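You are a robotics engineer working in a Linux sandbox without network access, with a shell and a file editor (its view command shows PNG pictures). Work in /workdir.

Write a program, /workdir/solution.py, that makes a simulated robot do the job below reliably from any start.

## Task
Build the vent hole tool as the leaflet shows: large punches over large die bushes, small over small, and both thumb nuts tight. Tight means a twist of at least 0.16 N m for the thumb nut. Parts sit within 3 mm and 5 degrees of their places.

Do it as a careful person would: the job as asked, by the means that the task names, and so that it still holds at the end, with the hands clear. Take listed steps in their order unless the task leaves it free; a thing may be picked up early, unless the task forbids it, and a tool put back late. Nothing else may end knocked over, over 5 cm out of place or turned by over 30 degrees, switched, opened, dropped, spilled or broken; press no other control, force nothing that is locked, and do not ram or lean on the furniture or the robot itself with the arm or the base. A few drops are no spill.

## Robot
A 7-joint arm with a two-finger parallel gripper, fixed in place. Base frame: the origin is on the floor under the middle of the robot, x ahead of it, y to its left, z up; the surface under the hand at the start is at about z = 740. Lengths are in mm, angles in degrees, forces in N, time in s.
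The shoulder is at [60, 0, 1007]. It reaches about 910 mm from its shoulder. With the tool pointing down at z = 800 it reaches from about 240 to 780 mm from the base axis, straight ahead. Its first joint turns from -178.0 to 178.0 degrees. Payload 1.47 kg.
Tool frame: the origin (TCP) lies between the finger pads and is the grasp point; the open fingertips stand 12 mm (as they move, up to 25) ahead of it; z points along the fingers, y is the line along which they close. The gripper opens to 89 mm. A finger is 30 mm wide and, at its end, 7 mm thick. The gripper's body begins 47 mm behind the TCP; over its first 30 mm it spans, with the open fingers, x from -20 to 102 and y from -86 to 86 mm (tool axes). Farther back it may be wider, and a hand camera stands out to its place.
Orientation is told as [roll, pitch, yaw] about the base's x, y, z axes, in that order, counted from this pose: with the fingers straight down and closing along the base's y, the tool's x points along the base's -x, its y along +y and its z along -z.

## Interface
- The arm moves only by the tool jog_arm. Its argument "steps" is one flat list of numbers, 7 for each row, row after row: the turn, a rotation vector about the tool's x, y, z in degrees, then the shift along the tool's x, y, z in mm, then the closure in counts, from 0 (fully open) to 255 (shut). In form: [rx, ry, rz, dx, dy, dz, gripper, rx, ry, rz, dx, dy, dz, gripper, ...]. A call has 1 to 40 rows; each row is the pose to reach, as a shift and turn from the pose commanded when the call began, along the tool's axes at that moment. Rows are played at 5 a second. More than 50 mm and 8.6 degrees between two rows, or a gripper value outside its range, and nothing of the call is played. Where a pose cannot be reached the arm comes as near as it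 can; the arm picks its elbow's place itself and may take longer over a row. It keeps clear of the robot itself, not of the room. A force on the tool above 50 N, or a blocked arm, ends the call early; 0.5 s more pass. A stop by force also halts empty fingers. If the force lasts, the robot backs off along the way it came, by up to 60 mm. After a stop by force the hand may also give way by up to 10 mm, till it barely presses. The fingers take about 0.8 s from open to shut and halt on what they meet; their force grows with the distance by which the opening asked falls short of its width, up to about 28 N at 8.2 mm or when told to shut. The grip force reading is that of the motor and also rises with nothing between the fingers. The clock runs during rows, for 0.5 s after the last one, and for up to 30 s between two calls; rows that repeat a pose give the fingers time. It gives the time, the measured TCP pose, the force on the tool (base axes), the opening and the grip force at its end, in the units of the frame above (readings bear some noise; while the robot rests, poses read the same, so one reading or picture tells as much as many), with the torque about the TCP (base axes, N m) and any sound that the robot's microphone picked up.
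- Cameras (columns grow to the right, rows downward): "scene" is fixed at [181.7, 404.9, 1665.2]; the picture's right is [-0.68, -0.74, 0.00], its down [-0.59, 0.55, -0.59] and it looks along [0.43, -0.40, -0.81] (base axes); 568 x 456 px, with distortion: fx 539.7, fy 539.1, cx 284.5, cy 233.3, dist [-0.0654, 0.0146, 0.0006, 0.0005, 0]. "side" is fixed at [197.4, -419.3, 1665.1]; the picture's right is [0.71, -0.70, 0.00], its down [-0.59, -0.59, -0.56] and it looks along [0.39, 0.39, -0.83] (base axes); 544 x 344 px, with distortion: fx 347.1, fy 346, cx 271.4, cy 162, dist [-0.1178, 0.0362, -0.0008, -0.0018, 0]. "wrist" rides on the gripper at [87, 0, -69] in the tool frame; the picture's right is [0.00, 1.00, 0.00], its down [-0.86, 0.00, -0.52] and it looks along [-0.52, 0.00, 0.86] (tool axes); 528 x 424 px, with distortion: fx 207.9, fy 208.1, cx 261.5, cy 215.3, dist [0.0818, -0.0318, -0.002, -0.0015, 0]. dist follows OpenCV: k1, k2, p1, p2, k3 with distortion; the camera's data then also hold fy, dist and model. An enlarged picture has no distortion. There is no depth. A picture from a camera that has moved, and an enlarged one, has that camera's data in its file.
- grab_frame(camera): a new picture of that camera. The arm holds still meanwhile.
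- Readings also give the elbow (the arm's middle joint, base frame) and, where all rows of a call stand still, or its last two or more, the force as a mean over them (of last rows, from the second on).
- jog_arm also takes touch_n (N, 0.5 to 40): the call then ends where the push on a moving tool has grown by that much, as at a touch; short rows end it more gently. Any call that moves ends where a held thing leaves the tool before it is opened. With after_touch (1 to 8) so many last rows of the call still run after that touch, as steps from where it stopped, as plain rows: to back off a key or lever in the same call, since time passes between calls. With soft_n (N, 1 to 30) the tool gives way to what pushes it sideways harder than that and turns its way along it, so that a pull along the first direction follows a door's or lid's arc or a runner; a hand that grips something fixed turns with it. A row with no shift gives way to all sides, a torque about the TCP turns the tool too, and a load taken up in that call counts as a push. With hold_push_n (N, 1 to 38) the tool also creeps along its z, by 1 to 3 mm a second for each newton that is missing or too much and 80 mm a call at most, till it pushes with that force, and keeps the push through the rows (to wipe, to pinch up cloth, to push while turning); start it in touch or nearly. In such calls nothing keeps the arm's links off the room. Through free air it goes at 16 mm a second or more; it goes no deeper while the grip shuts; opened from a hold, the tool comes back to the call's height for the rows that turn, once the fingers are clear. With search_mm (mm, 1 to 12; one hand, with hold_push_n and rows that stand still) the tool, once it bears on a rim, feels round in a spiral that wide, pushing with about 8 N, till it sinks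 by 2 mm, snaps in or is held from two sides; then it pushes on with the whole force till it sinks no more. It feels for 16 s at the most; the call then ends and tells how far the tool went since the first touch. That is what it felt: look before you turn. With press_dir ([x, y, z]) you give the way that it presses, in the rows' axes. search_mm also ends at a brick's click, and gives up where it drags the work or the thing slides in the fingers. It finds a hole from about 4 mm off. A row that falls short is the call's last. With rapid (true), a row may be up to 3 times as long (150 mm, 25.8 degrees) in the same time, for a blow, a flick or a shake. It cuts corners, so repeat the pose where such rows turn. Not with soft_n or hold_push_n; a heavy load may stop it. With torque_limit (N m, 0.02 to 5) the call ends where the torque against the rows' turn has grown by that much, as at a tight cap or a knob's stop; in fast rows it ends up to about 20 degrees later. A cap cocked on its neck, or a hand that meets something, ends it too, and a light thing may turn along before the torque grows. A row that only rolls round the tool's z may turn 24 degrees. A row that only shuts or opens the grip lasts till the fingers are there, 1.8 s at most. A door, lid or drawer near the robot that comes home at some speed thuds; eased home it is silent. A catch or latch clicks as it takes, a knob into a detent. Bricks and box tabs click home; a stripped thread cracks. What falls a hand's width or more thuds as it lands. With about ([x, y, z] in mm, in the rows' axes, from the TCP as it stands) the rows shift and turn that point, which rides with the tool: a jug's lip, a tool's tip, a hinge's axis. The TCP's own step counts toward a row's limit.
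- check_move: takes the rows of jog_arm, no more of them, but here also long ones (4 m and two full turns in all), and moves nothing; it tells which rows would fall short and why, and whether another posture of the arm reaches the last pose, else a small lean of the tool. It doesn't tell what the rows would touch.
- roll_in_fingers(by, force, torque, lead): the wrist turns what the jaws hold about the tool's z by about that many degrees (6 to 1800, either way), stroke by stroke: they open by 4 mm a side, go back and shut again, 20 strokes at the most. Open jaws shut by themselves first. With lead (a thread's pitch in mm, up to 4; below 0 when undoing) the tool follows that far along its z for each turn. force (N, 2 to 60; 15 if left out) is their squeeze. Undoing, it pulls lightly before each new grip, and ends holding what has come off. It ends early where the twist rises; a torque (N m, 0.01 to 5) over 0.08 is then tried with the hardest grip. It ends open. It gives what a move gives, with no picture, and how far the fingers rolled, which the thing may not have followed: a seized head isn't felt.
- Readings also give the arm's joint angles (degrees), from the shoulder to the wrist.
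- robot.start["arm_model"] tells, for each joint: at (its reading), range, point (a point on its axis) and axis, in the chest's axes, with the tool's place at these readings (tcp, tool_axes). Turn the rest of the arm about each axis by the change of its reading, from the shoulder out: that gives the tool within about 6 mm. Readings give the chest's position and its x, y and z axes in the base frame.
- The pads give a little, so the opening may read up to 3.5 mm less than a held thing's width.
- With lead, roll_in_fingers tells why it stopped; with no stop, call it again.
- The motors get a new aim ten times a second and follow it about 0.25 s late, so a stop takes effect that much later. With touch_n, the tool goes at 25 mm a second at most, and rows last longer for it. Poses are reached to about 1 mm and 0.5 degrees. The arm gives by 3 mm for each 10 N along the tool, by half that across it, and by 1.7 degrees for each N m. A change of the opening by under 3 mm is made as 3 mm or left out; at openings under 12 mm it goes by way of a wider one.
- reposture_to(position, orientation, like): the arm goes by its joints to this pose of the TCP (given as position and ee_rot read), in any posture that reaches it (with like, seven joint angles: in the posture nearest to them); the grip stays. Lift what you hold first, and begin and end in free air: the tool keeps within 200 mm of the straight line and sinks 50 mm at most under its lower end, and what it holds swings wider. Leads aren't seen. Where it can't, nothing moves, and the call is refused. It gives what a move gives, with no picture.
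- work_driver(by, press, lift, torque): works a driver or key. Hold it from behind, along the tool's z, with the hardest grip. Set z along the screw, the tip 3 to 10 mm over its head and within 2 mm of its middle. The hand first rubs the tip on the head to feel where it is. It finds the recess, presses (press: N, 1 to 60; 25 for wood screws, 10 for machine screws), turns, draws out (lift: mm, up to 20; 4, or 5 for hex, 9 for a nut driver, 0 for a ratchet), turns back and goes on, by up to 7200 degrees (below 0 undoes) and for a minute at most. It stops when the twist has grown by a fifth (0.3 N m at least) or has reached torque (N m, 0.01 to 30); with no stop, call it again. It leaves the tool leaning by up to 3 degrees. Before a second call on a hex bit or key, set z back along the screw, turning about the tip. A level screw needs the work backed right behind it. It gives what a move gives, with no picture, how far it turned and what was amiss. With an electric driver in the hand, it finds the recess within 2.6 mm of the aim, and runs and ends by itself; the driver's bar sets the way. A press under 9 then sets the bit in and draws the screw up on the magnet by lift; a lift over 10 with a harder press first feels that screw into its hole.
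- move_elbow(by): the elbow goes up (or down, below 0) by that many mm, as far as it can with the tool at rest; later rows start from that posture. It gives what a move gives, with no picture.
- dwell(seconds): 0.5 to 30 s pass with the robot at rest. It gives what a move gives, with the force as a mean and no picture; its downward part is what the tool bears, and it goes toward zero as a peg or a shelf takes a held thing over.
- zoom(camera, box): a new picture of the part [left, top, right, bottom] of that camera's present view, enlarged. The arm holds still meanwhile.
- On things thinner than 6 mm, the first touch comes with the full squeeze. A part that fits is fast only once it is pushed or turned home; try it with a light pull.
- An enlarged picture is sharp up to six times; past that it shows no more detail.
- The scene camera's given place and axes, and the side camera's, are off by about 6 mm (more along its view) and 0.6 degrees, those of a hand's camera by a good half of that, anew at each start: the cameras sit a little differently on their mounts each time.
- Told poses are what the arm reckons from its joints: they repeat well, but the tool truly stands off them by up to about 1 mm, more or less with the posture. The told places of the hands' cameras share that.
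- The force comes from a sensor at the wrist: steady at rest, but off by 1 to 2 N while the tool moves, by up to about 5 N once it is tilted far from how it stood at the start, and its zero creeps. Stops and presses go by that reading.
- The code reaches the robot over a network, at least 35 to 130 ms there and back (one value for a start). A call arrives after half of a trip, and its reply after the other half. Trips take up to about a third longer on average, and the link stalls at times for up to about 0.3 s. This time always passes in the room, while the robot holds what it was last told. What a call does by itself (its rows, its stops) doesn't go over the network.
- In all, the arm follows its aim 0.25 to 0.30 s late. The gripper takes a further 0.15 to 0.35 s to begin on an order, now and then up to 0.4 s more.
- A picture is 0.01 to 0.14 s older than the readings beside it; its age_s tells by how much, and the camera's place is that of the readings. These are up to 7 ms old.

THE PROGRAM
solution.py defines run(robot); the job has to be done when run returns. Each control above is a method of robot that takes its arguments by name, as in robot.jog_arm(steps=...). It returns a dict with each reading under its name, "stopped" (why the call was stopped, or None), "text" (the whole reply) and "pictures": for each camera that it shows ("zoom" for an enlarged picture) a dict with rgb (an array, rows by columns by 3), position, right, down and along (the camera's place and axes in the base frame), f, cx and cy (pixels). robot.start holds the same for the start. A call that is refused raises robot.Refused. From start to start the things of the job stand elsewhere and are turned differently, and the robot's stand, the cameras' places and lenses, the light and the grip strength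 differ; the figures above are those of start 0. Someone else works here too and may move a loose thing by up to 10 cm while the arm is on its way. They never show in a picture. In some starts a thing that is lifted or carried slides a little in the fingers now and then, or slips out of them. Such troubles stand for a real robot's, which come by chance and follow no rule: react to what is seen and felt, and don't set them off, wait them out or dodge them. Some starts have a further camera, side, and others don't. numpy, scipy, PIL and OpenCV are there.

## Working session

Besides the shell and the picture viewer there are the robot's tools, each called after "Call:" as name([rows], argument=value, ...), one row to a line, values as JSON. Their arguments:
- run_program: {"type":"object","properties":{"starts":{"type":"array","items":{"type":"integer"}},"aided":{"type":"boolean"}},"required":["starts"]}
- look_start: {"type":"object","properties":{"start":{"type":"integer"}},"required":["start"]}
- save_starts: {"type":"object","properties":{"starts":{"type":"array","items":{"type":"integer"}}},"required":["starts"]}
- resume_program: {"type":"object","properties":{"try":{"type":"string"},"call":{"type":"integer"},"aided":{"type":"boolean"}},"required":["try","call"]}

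Start 0 reads:
time: 0.0
position: [403.8, 1.3, 1115.7]
ee_rot: [0.1, 0.2, 0.0]
ft_force: [0.0, 0.0, 0.0]
wrist_torque: [0.0, 0.0, 0.0]
finger_gap: 88.9
gripper_force: 0.1
joint angles: [-86.8, -55.4, 46.8, 112.8, 38.9, 107.5, 137.9]
elbow: [85.9, 222.0, 1203.0]
chest position: [-0.0, -0.0, 1007.0]
chest axes: [[1.0, -0.0002, 0.0], [0.0002, 1.0, 0.0], [0.0, 0.0, 1.0]]
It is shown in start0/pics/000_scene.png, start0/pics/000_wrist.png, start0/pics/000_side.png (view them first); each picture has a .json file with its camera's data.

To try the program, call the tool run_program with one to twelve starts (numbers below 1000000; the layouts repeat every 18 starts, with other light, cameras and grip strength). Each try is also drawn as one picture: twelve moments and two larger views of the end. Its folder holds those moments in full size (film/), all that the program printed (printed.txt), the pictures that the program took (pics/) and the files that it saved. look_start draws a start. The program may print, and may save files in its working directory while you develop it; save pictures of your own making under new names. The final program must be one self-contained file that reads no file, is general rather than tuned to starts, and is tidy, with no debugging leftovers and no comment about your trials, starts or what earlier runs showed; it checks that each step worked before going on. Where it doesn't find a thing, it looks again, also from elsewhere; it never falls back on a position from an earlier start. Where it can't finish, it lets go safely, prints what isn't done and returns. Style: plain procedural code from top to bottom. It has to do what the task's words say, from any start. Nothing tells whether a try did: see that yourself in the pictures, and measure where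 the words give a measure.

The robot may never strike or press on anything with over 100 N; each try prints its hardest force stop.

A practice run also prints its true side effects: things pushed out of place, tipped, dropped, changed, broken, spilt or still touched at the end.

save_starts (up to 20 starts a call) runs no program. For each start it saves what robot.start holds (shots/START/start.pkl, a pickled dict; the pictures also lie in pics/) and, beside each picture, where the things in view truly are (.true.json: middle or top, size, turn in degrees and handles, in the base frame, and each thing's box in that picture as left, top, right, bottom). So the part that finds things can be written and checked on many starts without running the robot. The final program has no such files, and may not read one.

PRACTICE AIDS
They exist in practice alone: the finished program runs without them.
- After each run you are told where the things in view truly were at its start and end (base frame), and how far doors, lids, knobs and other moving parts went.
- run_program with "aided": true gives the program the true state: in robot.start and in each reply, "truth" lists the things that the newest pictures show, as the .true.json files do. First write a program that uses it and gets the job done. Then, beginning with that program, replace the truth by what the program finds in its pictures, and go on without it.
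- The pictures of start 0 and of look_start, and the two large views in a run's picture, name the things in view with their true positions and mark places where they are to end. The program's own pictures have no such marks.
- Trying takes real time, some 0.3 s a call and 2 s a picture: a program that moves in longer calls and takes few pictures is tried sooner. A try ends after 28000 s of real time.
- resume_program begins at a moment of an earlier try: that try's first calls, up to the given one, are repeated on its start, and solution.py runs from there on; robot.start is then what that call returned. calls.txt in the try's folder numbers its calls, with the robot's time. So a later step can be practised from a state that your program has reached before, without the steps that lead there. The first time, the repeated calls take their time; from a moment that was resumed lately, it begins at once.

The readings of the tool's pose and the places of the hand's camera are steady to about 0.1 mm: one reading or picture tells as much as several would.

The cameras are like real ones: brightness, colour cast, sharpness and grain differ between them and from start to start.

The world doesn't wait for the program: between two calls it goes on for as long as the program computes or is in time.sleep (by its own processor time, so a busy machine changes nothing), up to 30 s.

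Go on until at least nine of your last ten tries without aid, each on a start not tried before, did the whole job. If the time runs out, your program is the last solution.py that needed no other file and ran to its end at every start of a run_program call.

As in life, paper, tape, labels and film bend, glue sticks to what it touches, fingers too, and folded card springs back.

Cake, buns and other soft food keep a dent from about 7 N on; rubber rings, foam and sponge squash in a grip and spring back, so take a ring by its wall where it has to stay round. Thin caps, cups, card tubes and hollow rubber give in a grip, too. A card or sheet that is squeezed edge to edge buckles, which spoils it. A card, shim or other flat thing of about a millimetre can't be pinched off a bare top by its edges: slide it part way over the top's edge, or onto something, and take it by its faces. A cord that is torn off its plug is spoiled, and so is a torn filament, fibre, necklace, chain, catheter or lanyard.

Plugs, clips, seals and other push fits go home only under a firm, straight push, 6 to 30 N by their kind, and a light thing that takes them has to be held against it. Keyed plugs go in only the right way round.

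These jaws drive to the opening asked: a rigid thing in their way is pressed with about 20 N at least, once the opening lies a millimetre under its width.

```bash
cd /workdir && ls -laR . | head -50 && cat start0/pics/*.json && nproc && free -g && python3 -V
```

```text
.:
total 16
drwxr-xr-x  4 agent agent 4096 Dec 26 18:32 .
drwxr-xr-x 22 root  root  4096 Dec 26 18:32 ..
drwxr-xr-x  2 agent agent 4096 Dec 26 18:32 pics
drwxr-xr-x  3 agent agent 4096 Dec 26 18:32 start0

./pics:
total 8
drwxr-xr-x 2 agent agent 4096 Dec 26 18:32 .
drwxr-xr-x 4 agent agent 4096 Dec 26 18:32 ..

./start0:
total 12
drwxr-xr-x 3 agent agent 4096 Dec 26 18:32 .
drwxr-xr-x 4 agent agent 4096 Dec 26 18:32 ..
drwxr-xr-x 2 agent agent 4096 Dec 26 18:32 pics

./start0/pics:
total 972
drwxr-xr-x 2 agent agent   4096 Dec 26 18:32 .
drwxr-xr-x 3 agent agent   4096 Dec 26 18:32 ..
-rw-r--r-- 1 agent agent    274 Jan  1  1970 000_scene.json
-rw-r--r-- 1 agent agent 378876 Jan  1  1970 000_scene.png
-rw-r--r-- 1 agent agent    276 Jan  1  1970 000_side.json
-rw-r--r-- 1 agent agent 321245 Jan  1  1970 000_side.png
-rw-r--r-- 1 agent agent    268 Jan  1  1970 000_wrist.json
-rw-r--r-- 1 agent agent 268057 Jan  1  1970 000_wrist.png
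{"position": [181.7, 404.9, 1665.2], "right": [-0.6773, -0.7358, 0.0], "down": [-0.5949, 0.5476, -0.5885], "along": [0.433, -0.3985, -0.8085], "f": 539.7, "cx": 284.5, "cy": 233.3, "fy": 539.1, "dist": [-0.0654, 0.0146, 0.0006, 0.0005, 0], "model": "radial", "age_s": 0.123}{"position": [197.4, -419.3, 1665.1], "right": [0.7096, -0.7046, 0.0], "down": [-0.5857, -0.5898, -0.556], "along": [0.3918, 0.3945, -0.8312], "f": 347.1, "cx": 271.4, "cy": 162.0, "fy": 346.0, "dist": [-0.1178, 0.0362, -0.0008, -0.0018, 0], "model": "radial", "age_s": 0.071}{"position": [316.8, 1.9, 1185.2], "right": [0.0009, 1.0, 0.0013], "down": [0.8577, -0.0014, 0.514], "along": [0.514, 0.0007, -0.8577], "f": 207.9, "cx": 261.5, "cy": 215.3, "fy": 208.1, "dist": [0.0818, -0.0318, -0.002, -0.0015, 0], "model": "radial", "age_s": 0.038}2
               total        used        free      shared  buff/cache   available
Mem:               3           0           3           0           0           3
Swap:              0           0           0
Python 3.13.15
```

View /workdir/start0/pics/000_scene.png

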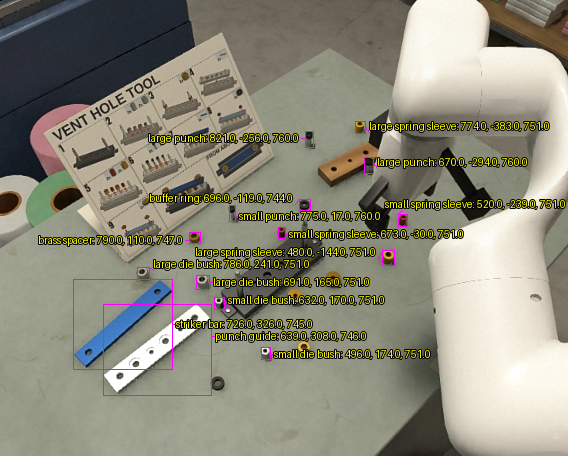

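View /workdir/start0/pics/000_wrist.png

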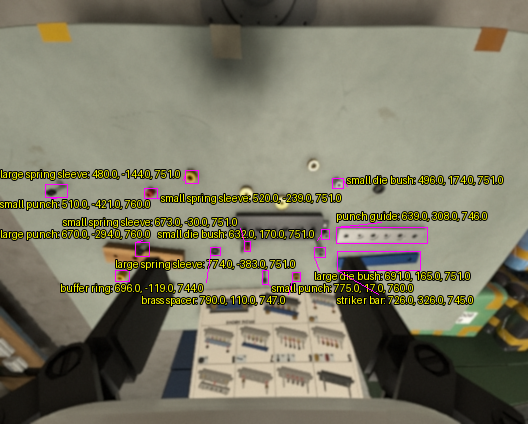

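View /workdir/start0/pics/000_side.png

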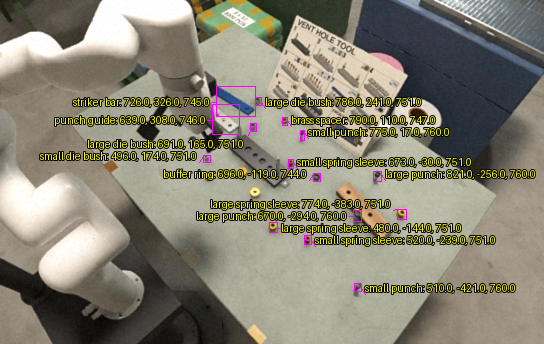

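Call:
save_starts(starts=[0,1,2,3,4,5,6,7,8,9,10,11,12,13,14,15,16,17])

```text
shots/0: start.pkl, pics/000_scene.true.json, pics/000_wrist.true.json, pics/000_side.true.json
shots/1: start.pkl, pics/000_scene.true.json, pics/000_wrist.true.json, pics/000_side.true.json
shots/2: start.pkl, pics/000_scene.true.json, pics/000_wrist.true.json, pics/000_side.true.json
shots/3: start.pkl, pics/000_scene.true.json, pics/000_wrist.true.json, pics/000_side.true.json
shots/4: start.pkl, pics/000_scene.true.json, pics/000_wrist.true.json, pics/000_side.true.json
shots/5: start.pkl, pics/000_scene.true.json, pics/000_wrist.true.json, pics/000_side.true.json
shots/6: start.pkl, pics/000_scene.true.json, pics/000_wrist.true.json, pics/000_side.true.json
shots/7: start.pkl, pics/000_scene.true.json, pics/000_wrist.true.json, pics/000_side.true.json
shots/8: start.pkl, pics/000_scene.true.json, pics/000_wrist.true.json, pics/000_side.true.json
shots/9: start.pkl, pics/000_scene.true.json, pics/000_wrist.true.json, pics/000_side.true.json
shots/10: start.pkl, pics/000_scene.true.json, pics/000_wrist.true.json, pics/000_side.true.json
shots/11: start.pkl, pics/000_scene.true.json, pics/000_wrist.true.json, pics/000_side.true.json
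shots/12: start.pkl, pics/000_scene.true.json, pics/000_wrist.true.json, pics/000_side.true.json
shots/13: start.pkl, pics/000_scene.true.json, pics/000_wrist.true.json, pics/000_side.true.json
shots/14: start.pkl, pics/000_scene.true.json, pics/000_wrist.true.json, pics/000_side.true.json
shots/15: start.pkl, pics/000_scene.true.json, pics/000_wrist.true.json, pics/000_side.true.json
shots/16: start.pkl, pics/000_scene.true.json, pics/000_wrist.true.json, pics/000_side.true.json
shots/17: start.pkl, pics/000_scene.true.json, pics/000_wrist.true.json, pics/000_side.true.json
```

```bash
cd /workdir && ls shots/0 shots/0/pics && cat shots/0/pics/000_scene.true.json && echo && cat shots/0/pics/000_wrist.true.json && python3 -c "
import pickle
d=pickle.load(open('shots/0/start.pkl','rb'))
for k,v in d.items():
    if k=='pictures':
        for c,p in v.items(): print(c,{a:(b if a!='rgb' else b.shape) for a,b in p.items()})
    else: print(k,v)
"
```

```text
shots/0:
pics
start.pkl

shots/0/pics:
000_scene.json
000_scene.png
000_scene.true.json
000_side.json
000_side.png
000_side.true.json
000_wrist.json
000_wrist.png
000_wrist.true.json
{"time_s": 0.0, "things": [{"name": "large die bush", "centre": [786.0, 241.0, 751.0], "size": [22.0, 21.0, 22.0], "yaw": 44.0, "tilt": 0, "foot_top_z": [740.0, 762.0], "box": [137, 267, 149, 281]}, {"name": "large spring sleeve", "centre": [774.0, -383.0, 751.0], "size": [22.0, 21.0, 22.0], "yaw": 3.0, "tilt": 0, "foot_top_z": [740.0, 762.0], "box": [355, 121, 365, 133]}, {"name": "large punch", "centre": [821.0, -256.0, 760.0], "size": [18.0, 18.0, 41.0], "yaw": 44.0, "tilt": 0, "foot_top_z": [740.0, 781.0], "box": [305, 131, 313, 147]}, {"name": "small die bush", "centre": [632.0, 170.0, 751.0], "size": [16.0, 15.0, 22.0], "yaw": -53.0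, "tilt": 0, "foot_top_z": [740.0, 762.0], "box": [214, 297, 224, 309]}, {"name": "small spring sleeve", "centre": [673.0, -30.0, 751.0], "size": [16.0, 15.0, 22.0], "yaw": -71.0, "tilt": 0, "foot_top_z": [740.0, 762.0], "box": [278, 227, 285, 238]}, {"name": "small punch", "centre": [775.0, 17.0, 760.0], "size": [14.0, 14.0, 41.0], "yaw": -143.0, "tilt": 0, "foot_top_z": [740.0, 781.0], "box": [229, 205, 235, 221]}, {"name": "large die bush", "centre": [691.0, 165.0, 751.0], "size": [22.0, 21.0, 22.0], "yaw": -173.0, "tilt": 0, "foot_top_z": [740.0, 762.0], "box": [196, 275, 209, 289]}, {"name": "large spring sleeve", "centre": [480.0, -144.0, 751.0], "size": [22.0, 21.0, 22.0], "yaw": 90.0, "tilt": 0, "foot_top_z": [740.0, 762.0], "box": [382, 250, 394, 265]}, {"name": "large punch", "centre": [670.0, -294.0, 760.0], "size": [18.0, 18.0, 41.0], "yaw": -79.0, "tilt": 0, "foot_top_z": [740.0, 781.0], "box": [364, 157, 373, 173]}, {"name": "small die bush", "centre": [496.0, 174.0, 751.0], "size": [16.0, 15.0, 22.0], "yaw": -178.0, "tilt": 0, "foot_top_z": [740.0, 762.0], "box": [261, 347, 270, 359]}, {"name": "small spring sleeve", "centre": [520.0, -239.0, 751.0], "size": [16.0, 15.0, 22.0], "yaw": 44.0, "tilt": 0, "foot_top_z": [740.0, 762.0], "box": [398, 214, 407, 226]}, {"name": "small punch", "centre": [510.0, -421.0, 760.0], "size": [14.0, 14.0, 41.0], "yaw": 151.0, "tilt": 0, "foot_top_z": [740.0, 781.0]}, {"name": "punch guide", "centre": [639.0, 308.0, 746.0], "size": [210.0, 42.0, 12.0], "yaw": -90.0, "tilt": 0, "foot_top_z": [740.0, 752.0], "box": [103, 304, 211, 395]}, {"name": "striker bar", "centre": [726.0, 326.0, 745.0], "size": [210.0, 34.0, 10.0], "yaw": -84.0, "tilt": 0, "foot_top_z": [740.0, 750.0], "box": [73, 279, 172, 369]}, {"name": "brass spacer",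 "centre": [790.0, 110.0, 747.0], "size": [22.0, 21.0, 14.0], "yaw": 129.0, "tilt": 0, "foot_top_z": [740.0, 754.0], "box": [189, 232, 200, 243]}, {"name": "buffer ring", "centre": [696.0, -119.0, 744.0], "size": [24.0, 23.0, 8.0], "yaw": -151.0, "tilt": 0, "foot_top_z": [740.0, 748.0], "box": [299, 199, 310, 210]}]}
{"time_s": 0.0, "things": [{"name": "large die bush", "centre": [786.0, 241.0, 751.0], "size": [22.0, 21.0, 22.0], "yaw": 44.0, "tilt": 0, "foot_top_z": [740.0, 762.0]}, {"name": "large spring sleeve", "centre": [774.0, -383.0, 751.0], "size": [22.0, 21.0, 22.0], "yaw": 3.0, "tilt": 0, "foot_top_z": [740.0, 762.0], "box": [115, 270, 129, 281]}, {"name": "large punch", "centre": [821.0, -256.0, 760.0], "size": [18.0, 18.0, 41.0], "yaw": 44.0, "tilt": 0, "foot_top_z": [740.0, 781.0]}, {"name": "small die bush", "centre": [632.0, 170.0, 751.0], "size": [16.0, 15.0, 22.0], "yaw": -53.0, "tilt": 0, "foot_top_z": [740.0, 762.0], "box": [321, 229, 329, 239]}, {"name": "small spring sleeve", "centre": [673.0, -30.0, 751.0], "size": [16.0, 15.0, 22.0], "yaw": -71.0, "tilt": 0, "foot_top_z": [740.0, 762.0], "box": [244, 241, 250, 251]}, {"name": "small punch", "centre": [775.0, 17.0, 760.0], "size": [14.0, 14.0, 41.0], "yaw": -143.0, "tilt": 0, "foot_top_z": [740.0, 781.0], "box": [262, 270, 268, 284]}, {"name": "large die bush", "centre": [691.0, 165.0, 751.0], "size": [22.0, 21.0, 22.0], "yaw": -173.0, "tilt": 0, "foot_top_z": [740.0, 762.0], "box": [314, 247, 325, 257]}, {"name": "large spring sleeve", "centre": [480.0, -144.0, 751.0], "size": [22.0, 21.0, 22.0], "yaw": 90.0, "tilt": 0, "foot_top_z": [740.0, 762.0], "box": [185, 170, 198, 183]}, {"name": "large punch", "centre": [670.0, -294.0, 760.0], "size": [18.0, 18.0, 41.0], "yaw": -79.0, "tilt": 0, "foot_top_z":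 [740.0, 781.0], "box": [135, 242, 149, 256]}, {"name": "small die bush", "centre": [496.0, 174.0, 751.0], "size": [16.0, 15.0, 22.0], "yaw": -178.0, "tilt": 0, "foot_top_z": [740.0, 762.0], "box": [332, 178, 343, 188]}, {"name": "small spring sleeve", "centre": [520.0, -239.0, 751.0], "size": [16.0, 15.0, 22.0], "yaw": 44.0, "tilt": 0, "foot_top_z": [740.0, 762.0], "box": [144, 188, 157, 198]}, {"name": "small punch", "centre": [510.0, -421.0, 760.0], "size": [14.0, 14.0, 41.0], "yaw": 151.0, "tilt": 0, "foot_top_z": [740.0, 781.0], "box": [45, 184, 67, 197]}, {"name": "punch guide", "centre": [639.0, 308.0, 746.0], "size": [210.0, 42.0, 12.0], "yaw": -90.0, "tilt": 0, "foot_top_z": [740.0, 752.0], "box": [336, 227, 427, 243]}, {"name": "striker bar", "centre": [726.0, 326.0, 745.0], "size": [210.0, 34.0, 10.0], "yaw": -84.0, "tilt": 0, "foot_top_z": [740.0, 750.0], "box": [337, 251, 420, 270]}, {"name": "brass spacer", "centre": [790.0, 110.0, 747.0], "size": [22.0, 21.0, 14.0], "yaw": 129.0, "tilt": 0, "foot_top_z": [740.0, 754.0], "box": [292, 272, 300, 281]}, {"name": "buffer ring", "centre": [696.0, -119.0, 744.0], "size": [24.0, 23.0, 8.0], "yaw": -151.0, "tilt": 0, "foot_top_z": [740.0, 748.0], "box": [210, 247, 220, 255]}]}stopped None
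text time: 0.0
position: [403.8, 1.3, 1115.7]
ee_rot: [0.1, 0.2, 0.0]
ft_force: [0.0, 0.0, 0.0]
wrist_torque: [0.0, 0.0, 0.0]
finger_gap: 88.9
gripper_force: 0.1
joint angles: [-86.8, -55.4, 46.8, 112.8, 38.9, 107.5, 137.9]
elbow: [85.9, 222.0, 1203.0]
chest position: [-0.0, -0.0, 1007.0]
chest axes: [[1.0, -0.0002, 0.0], [0.0002, 1.0, 0.0], [0.0, 0.0, 1.0]]
time 0.0
position [403.8, 1.3, 1115.7]
ee_rot [0.1, 0.2, 0.0]
ft_force [0.0, 0.0, 0.0]
wrist_torque [0.0, 0.0, 0.0]
finger_gap 88.9
gripper_force 0.1
joint angles [-86.8, -55.4, 46.8, 112.8, 38.9, 107.5, 137.9]
elbow [85.9, 222.0, 1203.0]
chest position [-0.0, -0.0, 1007.0]
chest axes [[1.0, -0.0002, 0.0], [0.0002, 1.0, 0.0], [0.0, 0.0, 1.0]]
scene {'position': array([ 181.7,  404.9, 1665.2]), 'right': array([-0.6773, -0.7358,  0.    ]), 'down': array([-0.5949,  0.5476, -0.5885]), 'along': array([ 0.433 , -0.3985, -0.8085]), 'f': 539.7, 'cx': 284.5, 'cy': 233.3, 'fy': 539.1, 'dist': array([-0.0654,  0.0146,  0.0006,  0.0005,  0.    ]), 'model': 'radial', 'age_s': 0.123, 'rgb': (456, 568, 3)}
wrist {'position': array([ 316.8,    1.9, 1185.2]), 'right': array([9.0e-04, 1.0e+00, 1.3e-03]), 'down': array([ 0.8577, -0.0014,  0.514 ]), 'along': array([ 5.140e-01,  7.000e-04, -8.577e-01]), 'f': 207.9, 'cx': 261.5, 'cy': 215.3, 'fy': 208.1, 'dist': array([ 0.0818, -0.0318, -0.002 , -0.0015,  0.    ]), 'model': 'radial', 'age_s': 0.038, 'rgb': (424, 528, 3)}
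side {'position': array([ 197.4, -419.3, 1665.1]), 'right': array([ 0.7096, -0.7046,  0.    ]), 'down': array([-0.5857, -0.5898, -0.556 ]), 'along': array([ 0.3918,  0.3945, -0.8312]), 'f': 347.1, 'cx': 271.4, 'cy': 162.0, 'fy': 346.0, 'dist': array([-0.1178,  0.0362, -0.0008, -0.0018,  0.    ]), 'model': 'radial', 'age_s': 0.071, 'rgb': (344, 544, 3)}
arm_model {'at': [-86.8, -55.36, 46.84, 112.82, 38.92, 107.53, 137.93], 'range': [[-175.0, 175.0], [-116.0, 118.0], [-175.0, 175.0], [-3.0, 181.0], [-175.0, 175.0], [-95.0, 178.0], [-175.0, 175.0]], 'point': [[60.0, 0.0, 0.0], [60.0, 0.0, 0.0], [46.6, 240.7, 166.5], [85.9, 222.4, 196.1], [348.1, 51.9, 355.8], [348.1, 51.9, 355.8], [404.2, 1.1, 258.6]], 'axis': [[0.0, 0.0, 1.0], [0.9984, 0.0557, 0.0], [-0.0459, 0.8215, 0.5684], [0.6599, 0.4521, -0.6002], [0.7091, -0.6389, 0.2983], [0.6696, 0.7428, -0.0007], [-0.0028, 0.0015, -1.0]], 'slides': [False, False, False, False, False, False, False], 'tcp': [403.8, 1.3, 108.8], 'tool_axes': [[-1.0, -0.0006, 0.0028], [-0.0006, 1.0, 0.0015], [-0.0028, 0.0015, -1.0]]}
```

View /workdir/shots/0/pics/000_scene.png

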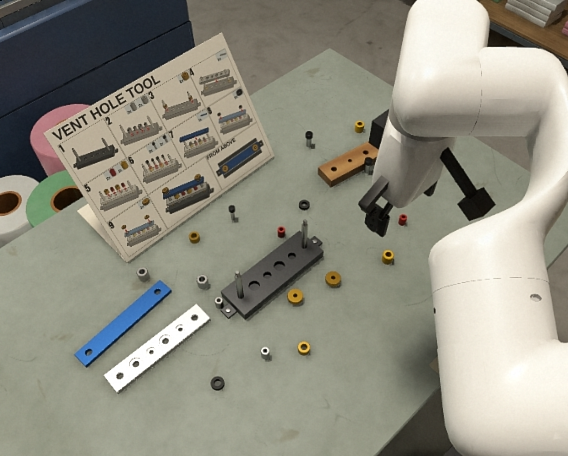

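```bash
cd /workdir && cat > solution.py <<'EOF'
import numpy as np
from PIL import Image
def run(robot):
    boxes = [[40,20,290,270],[50,110,170,210],[140,50,260,150],[70,170,190,270],[160,110,280,210],[205,205,335,325],[70,265,220,400],[290,110,420,230],[230,260,350,370]]
    for b in boxes:
        r = robot.zoom(camera="scene", box=b)
        p = r["pictures"]["zoom"]
        print({k:(v if k!='rgb' else v.shape) for k,v in p.items()})
    print(r["text"])
    print([m for m in dir(robot) if not m.startswith('_')])
    print(robot.start.get("truth"))
EOF
python3 - <<'EOF'
from PIL import Image
ims=[Image.open(f'/workdir/shots/{i}/pics/000_scene.png') for i in range(18)]
print([i.size for i in ims])
for k in range(3):
    W=Image.new('RGB',(568*3,456*2))
    for j in range(6):
        W.paste(ims[k*6+j].resize((568,456)),((j%3)*568,(j//3)*456))
    W.save(f'/workdir/pics/ov{k}.png')
EOF
```

```text
[(568, 456), (568, 456), (568, 456), (568, 456), (568, 456), (568, 456), (568, 456), (568, 456), (568, 456), (568, 456), (568, 456), (568, 456), (568, 456), (568, 456), (568, 456), (568, 456), (568, 456), (568, 456)]
```

Call:
run_program(starts=[0], aided=true)

```text
start 0: the program ran to its end; ended at 1 s after 9 calls; force stops 0; side effects: none; picture: runs/002_start0/film.png
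truly, at the start (base frame, mm): large die bush middle [786.0, 241.0, 751.0], turned 44.0 degrees; large spring sleeve middle [774.0, -383.0, 751.0], turned 3.0 degrees; large punch middle [821.0, -256.0, 760.0], turned 44.0 degrees; small die bush middle [632.0, 170.0, 751.0], turned -53.0 degrees; small spring sleeve middle [673.0, -30.0, 751.0], turned -71.0 degrees; small punch middle [775.0, 17.0, 760.0], turned -143.0 degrees; large die bush middle [691.0, 165.0, 751.0], turned -173.0 degrees; large spring sleeve middle [480.0, -144.0, 751.0], turned 90.0 degrees; large punch middle [670.0, -294.0, 760.0], turned -79.0 degrees; small die bush middle [496.0, 174.0, 751.0], turned -178.0 degrees; small spring sleeve middle [520.0, -239.0, 751.0], turned 44.0 degrees; small punch middle [510.0, -421.0, 760.0], turned 151.0 degrees; punch guide middle [639.0, 308.0, 746.0], turned -90.0 degrees; striker bar middle [726.0, 326.0, 745.0], turned -84.0 degrees; brass spacer middle [790.0, 110.0, 747.0], turned 129.0 degrees; buffer ring middle [696.0, -119.0, 744.0], turned -151.0 degrees
truly, at the end (base frame, mm): large die bush middle [786.0, 241.0, 751.0], turned 44.0 degrees; large spring sleeve middle [774.0, -383.0, 751.0], turned 3.0 degrees; large punch middle [821.0, -256.0, 760.0], turned 44.0 degrees; small die bush middle [632.0, 170.0, 751.0], turned -53.0 degrees; small spring sleeve middle [673.0, -30.0, 751.0], turned -71.0 degrees; small punch middle [775.0, 17.0, 760.0], turned -143.0 degrees; large die bush middle [691.0, 165.0, 751.0], turned -173.0 degrees; large spring sleeve middle [480.0, -144.0, 751.0], turned 90.0 degrees; large punch middle [670.0, -294.0, 760.0], turned -79.0 degrees; small die bush middle [496.0, 174.0, 751.0], turned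 -178.0 degrees; small spring sleeve middle [520.0, -239.0, 751.0], turned 44.0 degrees; small punch middle [510.0, -421.0, 760.0], turned 151.0 degrees; punch guide middle [639.0, 308.0, 746.0], turned -90.0 degrees; striker bar middle [726.0, 326.0, 745.0], turned -84.0 degrees; brass spacer middle [790.0, 110.0, 747.0], turned 129.0 degrees; buffer ring middle [696.0, -119.0, 744.0], turned -151.0 degrees
), 'along': array([ 0.433 , -0.3985, -0.8085]), 'f': 2207.8, 'cx': 261.3, 'cy': -109.4, 'age_s': 0.093, 'rgb': (453, 568, 3)}
4.09 times; it has an f, cx and cy of its own
['Refused', 'start']
[{'name': 'large die bush', 'centre': [786.0, 241.0, 751.0], 'size': [22.0, 21.0, 22.0], 'yaw': 44.0, 'tilt': 0, 'foot_top_z': [740.0, 762.0]}, {'name': 'large spring sleeve', 'centre': [774.0, -383.0, 751.0], 'size': [22.0, 21.0, 22.0], 'yaw': 3.0, 'tilt': 0, 'foot_top_z': [740.0, 762.0]}, {'name': 'large punch', 'centre': [821.0, -256.0, 760.0], 'size': [18.0, 18.0, 41.0], 'yaw': 44.0, 'tilt': 0, 'foot_top_z': [740.0, 781.0]}, {'name': 'small die bush', 'centre': [632.0, 170.0, 751.0], 'size': [16.0, 15.0, 22.0], 'yaw': -53.0, 'tilt': 0, 'foot_top_z': [740.0, 762.0]}, {'name': 'small spring sleeve', 'centre': [673.0, -30.0, 751.0], 'size': [16.0, 15.0, 22.0], 'yaw': -71.0, 'tilt': 0, 'foot_top_z': [740.0, 762.0]}, {'name': 'small punch', 'centre': [775.0, 17.0, 760.0], 'size': [14.0, 14.0, 41.0], 'yaw': -143.0, 'tilt': 0, 'foot_top_z': [740.0, 781.0]}, {'name': 'large die bush', 'centre': [691.0, 165.0, 751.0], 'size': [22.0, 21.0, 22.0], 'yaw': -173.0, 'tilt': 0, 'foot_top_z': [740.0, 762.0]}, {'name': 'large spring sleeve', 'centre': [480.0, -144.0, 751.0], 'size': [22.0, 21.0, 22.0], 'yaw': 90.0, 'tilt': 0, 'foot_top_z': [740.0, 762.0]}, {'name': 'large punch', 'centre': [670.0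, -294.0, 760.0], 'size': [18.0, 18.0, 41.0], 'yaw': -79.0, 'tilt': 0, 'foot_top_z': [740.0, 781.0]}, {'name': 'small die bush', 'centre': [496.0, 174.0, 751.0], 'size': [16.0, 15.0, 22.0], 'yaw': -178.0, 'tilt': 0, 'foot_top_z': [740.0, 762.0]}, {'name': 'small spring sleeve', 'centre': [520.0, -239.0, 751.0], 'size': [16.0, 15.0, 22.0], 'yaw': 44.0, 'tilt': 0, 'foot_top_z': [740.0, 762.0]}, {'name': 'small punch', 'centre': [510.0, -421.0, 760.0], 'size': [14.0, 14.0, 41.0], 'yaw': 151.0, 'tilt': 0, 'foot_top_z': [740.0, 781.0]}, {'name': 'punch guide', 'centre': [639.0, 308.0, 746.0], 'size': [210.0, 42.0, 12.0], 'yaw': -90.0, 'tilt': 0, 'foot_top_z': [740.0, 752.0]}, {'name': 'striker bar', 'centre': [726.0, 326.0, 745.0], 'size': [210.0, 34.0, 10.0], 'yaw': -84.0, 'tilt': 0, 'foot_top_z': [740.0, 750.0]}, {'name': 'brass spacer', 'centre': [790.0, 110.0, 747.0], 'size': [22.0, 21.0, 14.0], 'yaw': 129.0, 'tilt': 0, 'foot_top_z': [740.0, 754.0]}, {'name': 'buffer ring', 'centre': [696.0, -119.0, 744.0], 'size': [24.0, 23.0, 8.0], 'yaw': -151.0, 'tilt': 0, 'foot_top_z': [740.0, 748.0]}]
```

```bash
cd /workdir && ls -R runs | head -60; cat runs/002_start0/calls.txt
```

```text
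runs:
002_start0

runs/002_start0:
calls.txt
film
film.png
pics
printed.txt
solution.py

runs/002_start0/film:
00_0s.png
01_0s.png
02_0s.png
03_0s.png
04_0s.png
05_0s.png
06_1s.png
07_1s.png
08_1s.png
09_1s.png
10_1s.png
11_1s.png

runs/002_start0/pics:
000_scene.json
000_scene.png
000_side.json
000_side.png
000_wrist.json
000_wrist.png
001_zoom.json
001_zoom.png
002_zoom.json
002_zoom.png
003_zoom.json
003_zoom.png
004_zoom.json
004_zoom.png
005_zoom.json
005_zoom.png
006_zoom.json
006_zoom.png
007_zoom.json
007_zoom.png
008_zoom.json
008_zoom.png
009_zoom.json
009_zoom.png
1 0.1 s zoom
2 0.1 s zoom
3 0.2 s zoom
4 0.2 s zoom
5 0.3 s zoom
6 0.4 s zoom
7 0.4 s zoom
8 0.6 s zoom
9 0.6 s zoom
```

View /workdir/runs/002_start0/film.png

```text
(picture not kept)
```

```bash
cd /workdir && cat > mont.py <<'EOF'
import sys
from PIL import Image
def mont(files,out,cols=2,w=None):
    ims=[Image.open(f).convert('RGB') for f in files]
    if w: ims=[i.resize((w,int(i.height*w/i.width)),Image.LANCZOS) for i in ims]
    W=max(i.width for i in ims);H=max(i.height for i in ims)
    rows=(len(ims)+cols-1)//cols
    M=Image.new('RGB',(W*cols,H*rows))
    for k,i in enumerate(ims): M.paste(i,((k%cols)*W,(k//cols)*H))
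    M.save(out)
if __name__=='__main__':
    mont(sys.argv[4:],sys.argv[1],int(sys.argv[2]),int(sys.argv[3]) or None)
EOF
P=runs/002_start0/pics; python3 mont.py pics/a.png 2 800 $P/00[2-5]_zoom.png; python3 mont.py pics/b.png 2 700 $P/00[6-9]_zoom.png; cat $P/002_zoom.json
```

```text
{"position": [181.7, 404.9, 1665.2], "right": [-0.6773, -0.7358, 0.0], "down": [-0.5949, 0.5476, -0.5885], "along": [0.433, -0.3985, -0.8085], "f": 2394.9, "cx": 1067.9, "cy": 556.9, "age_s": 0.109}
```

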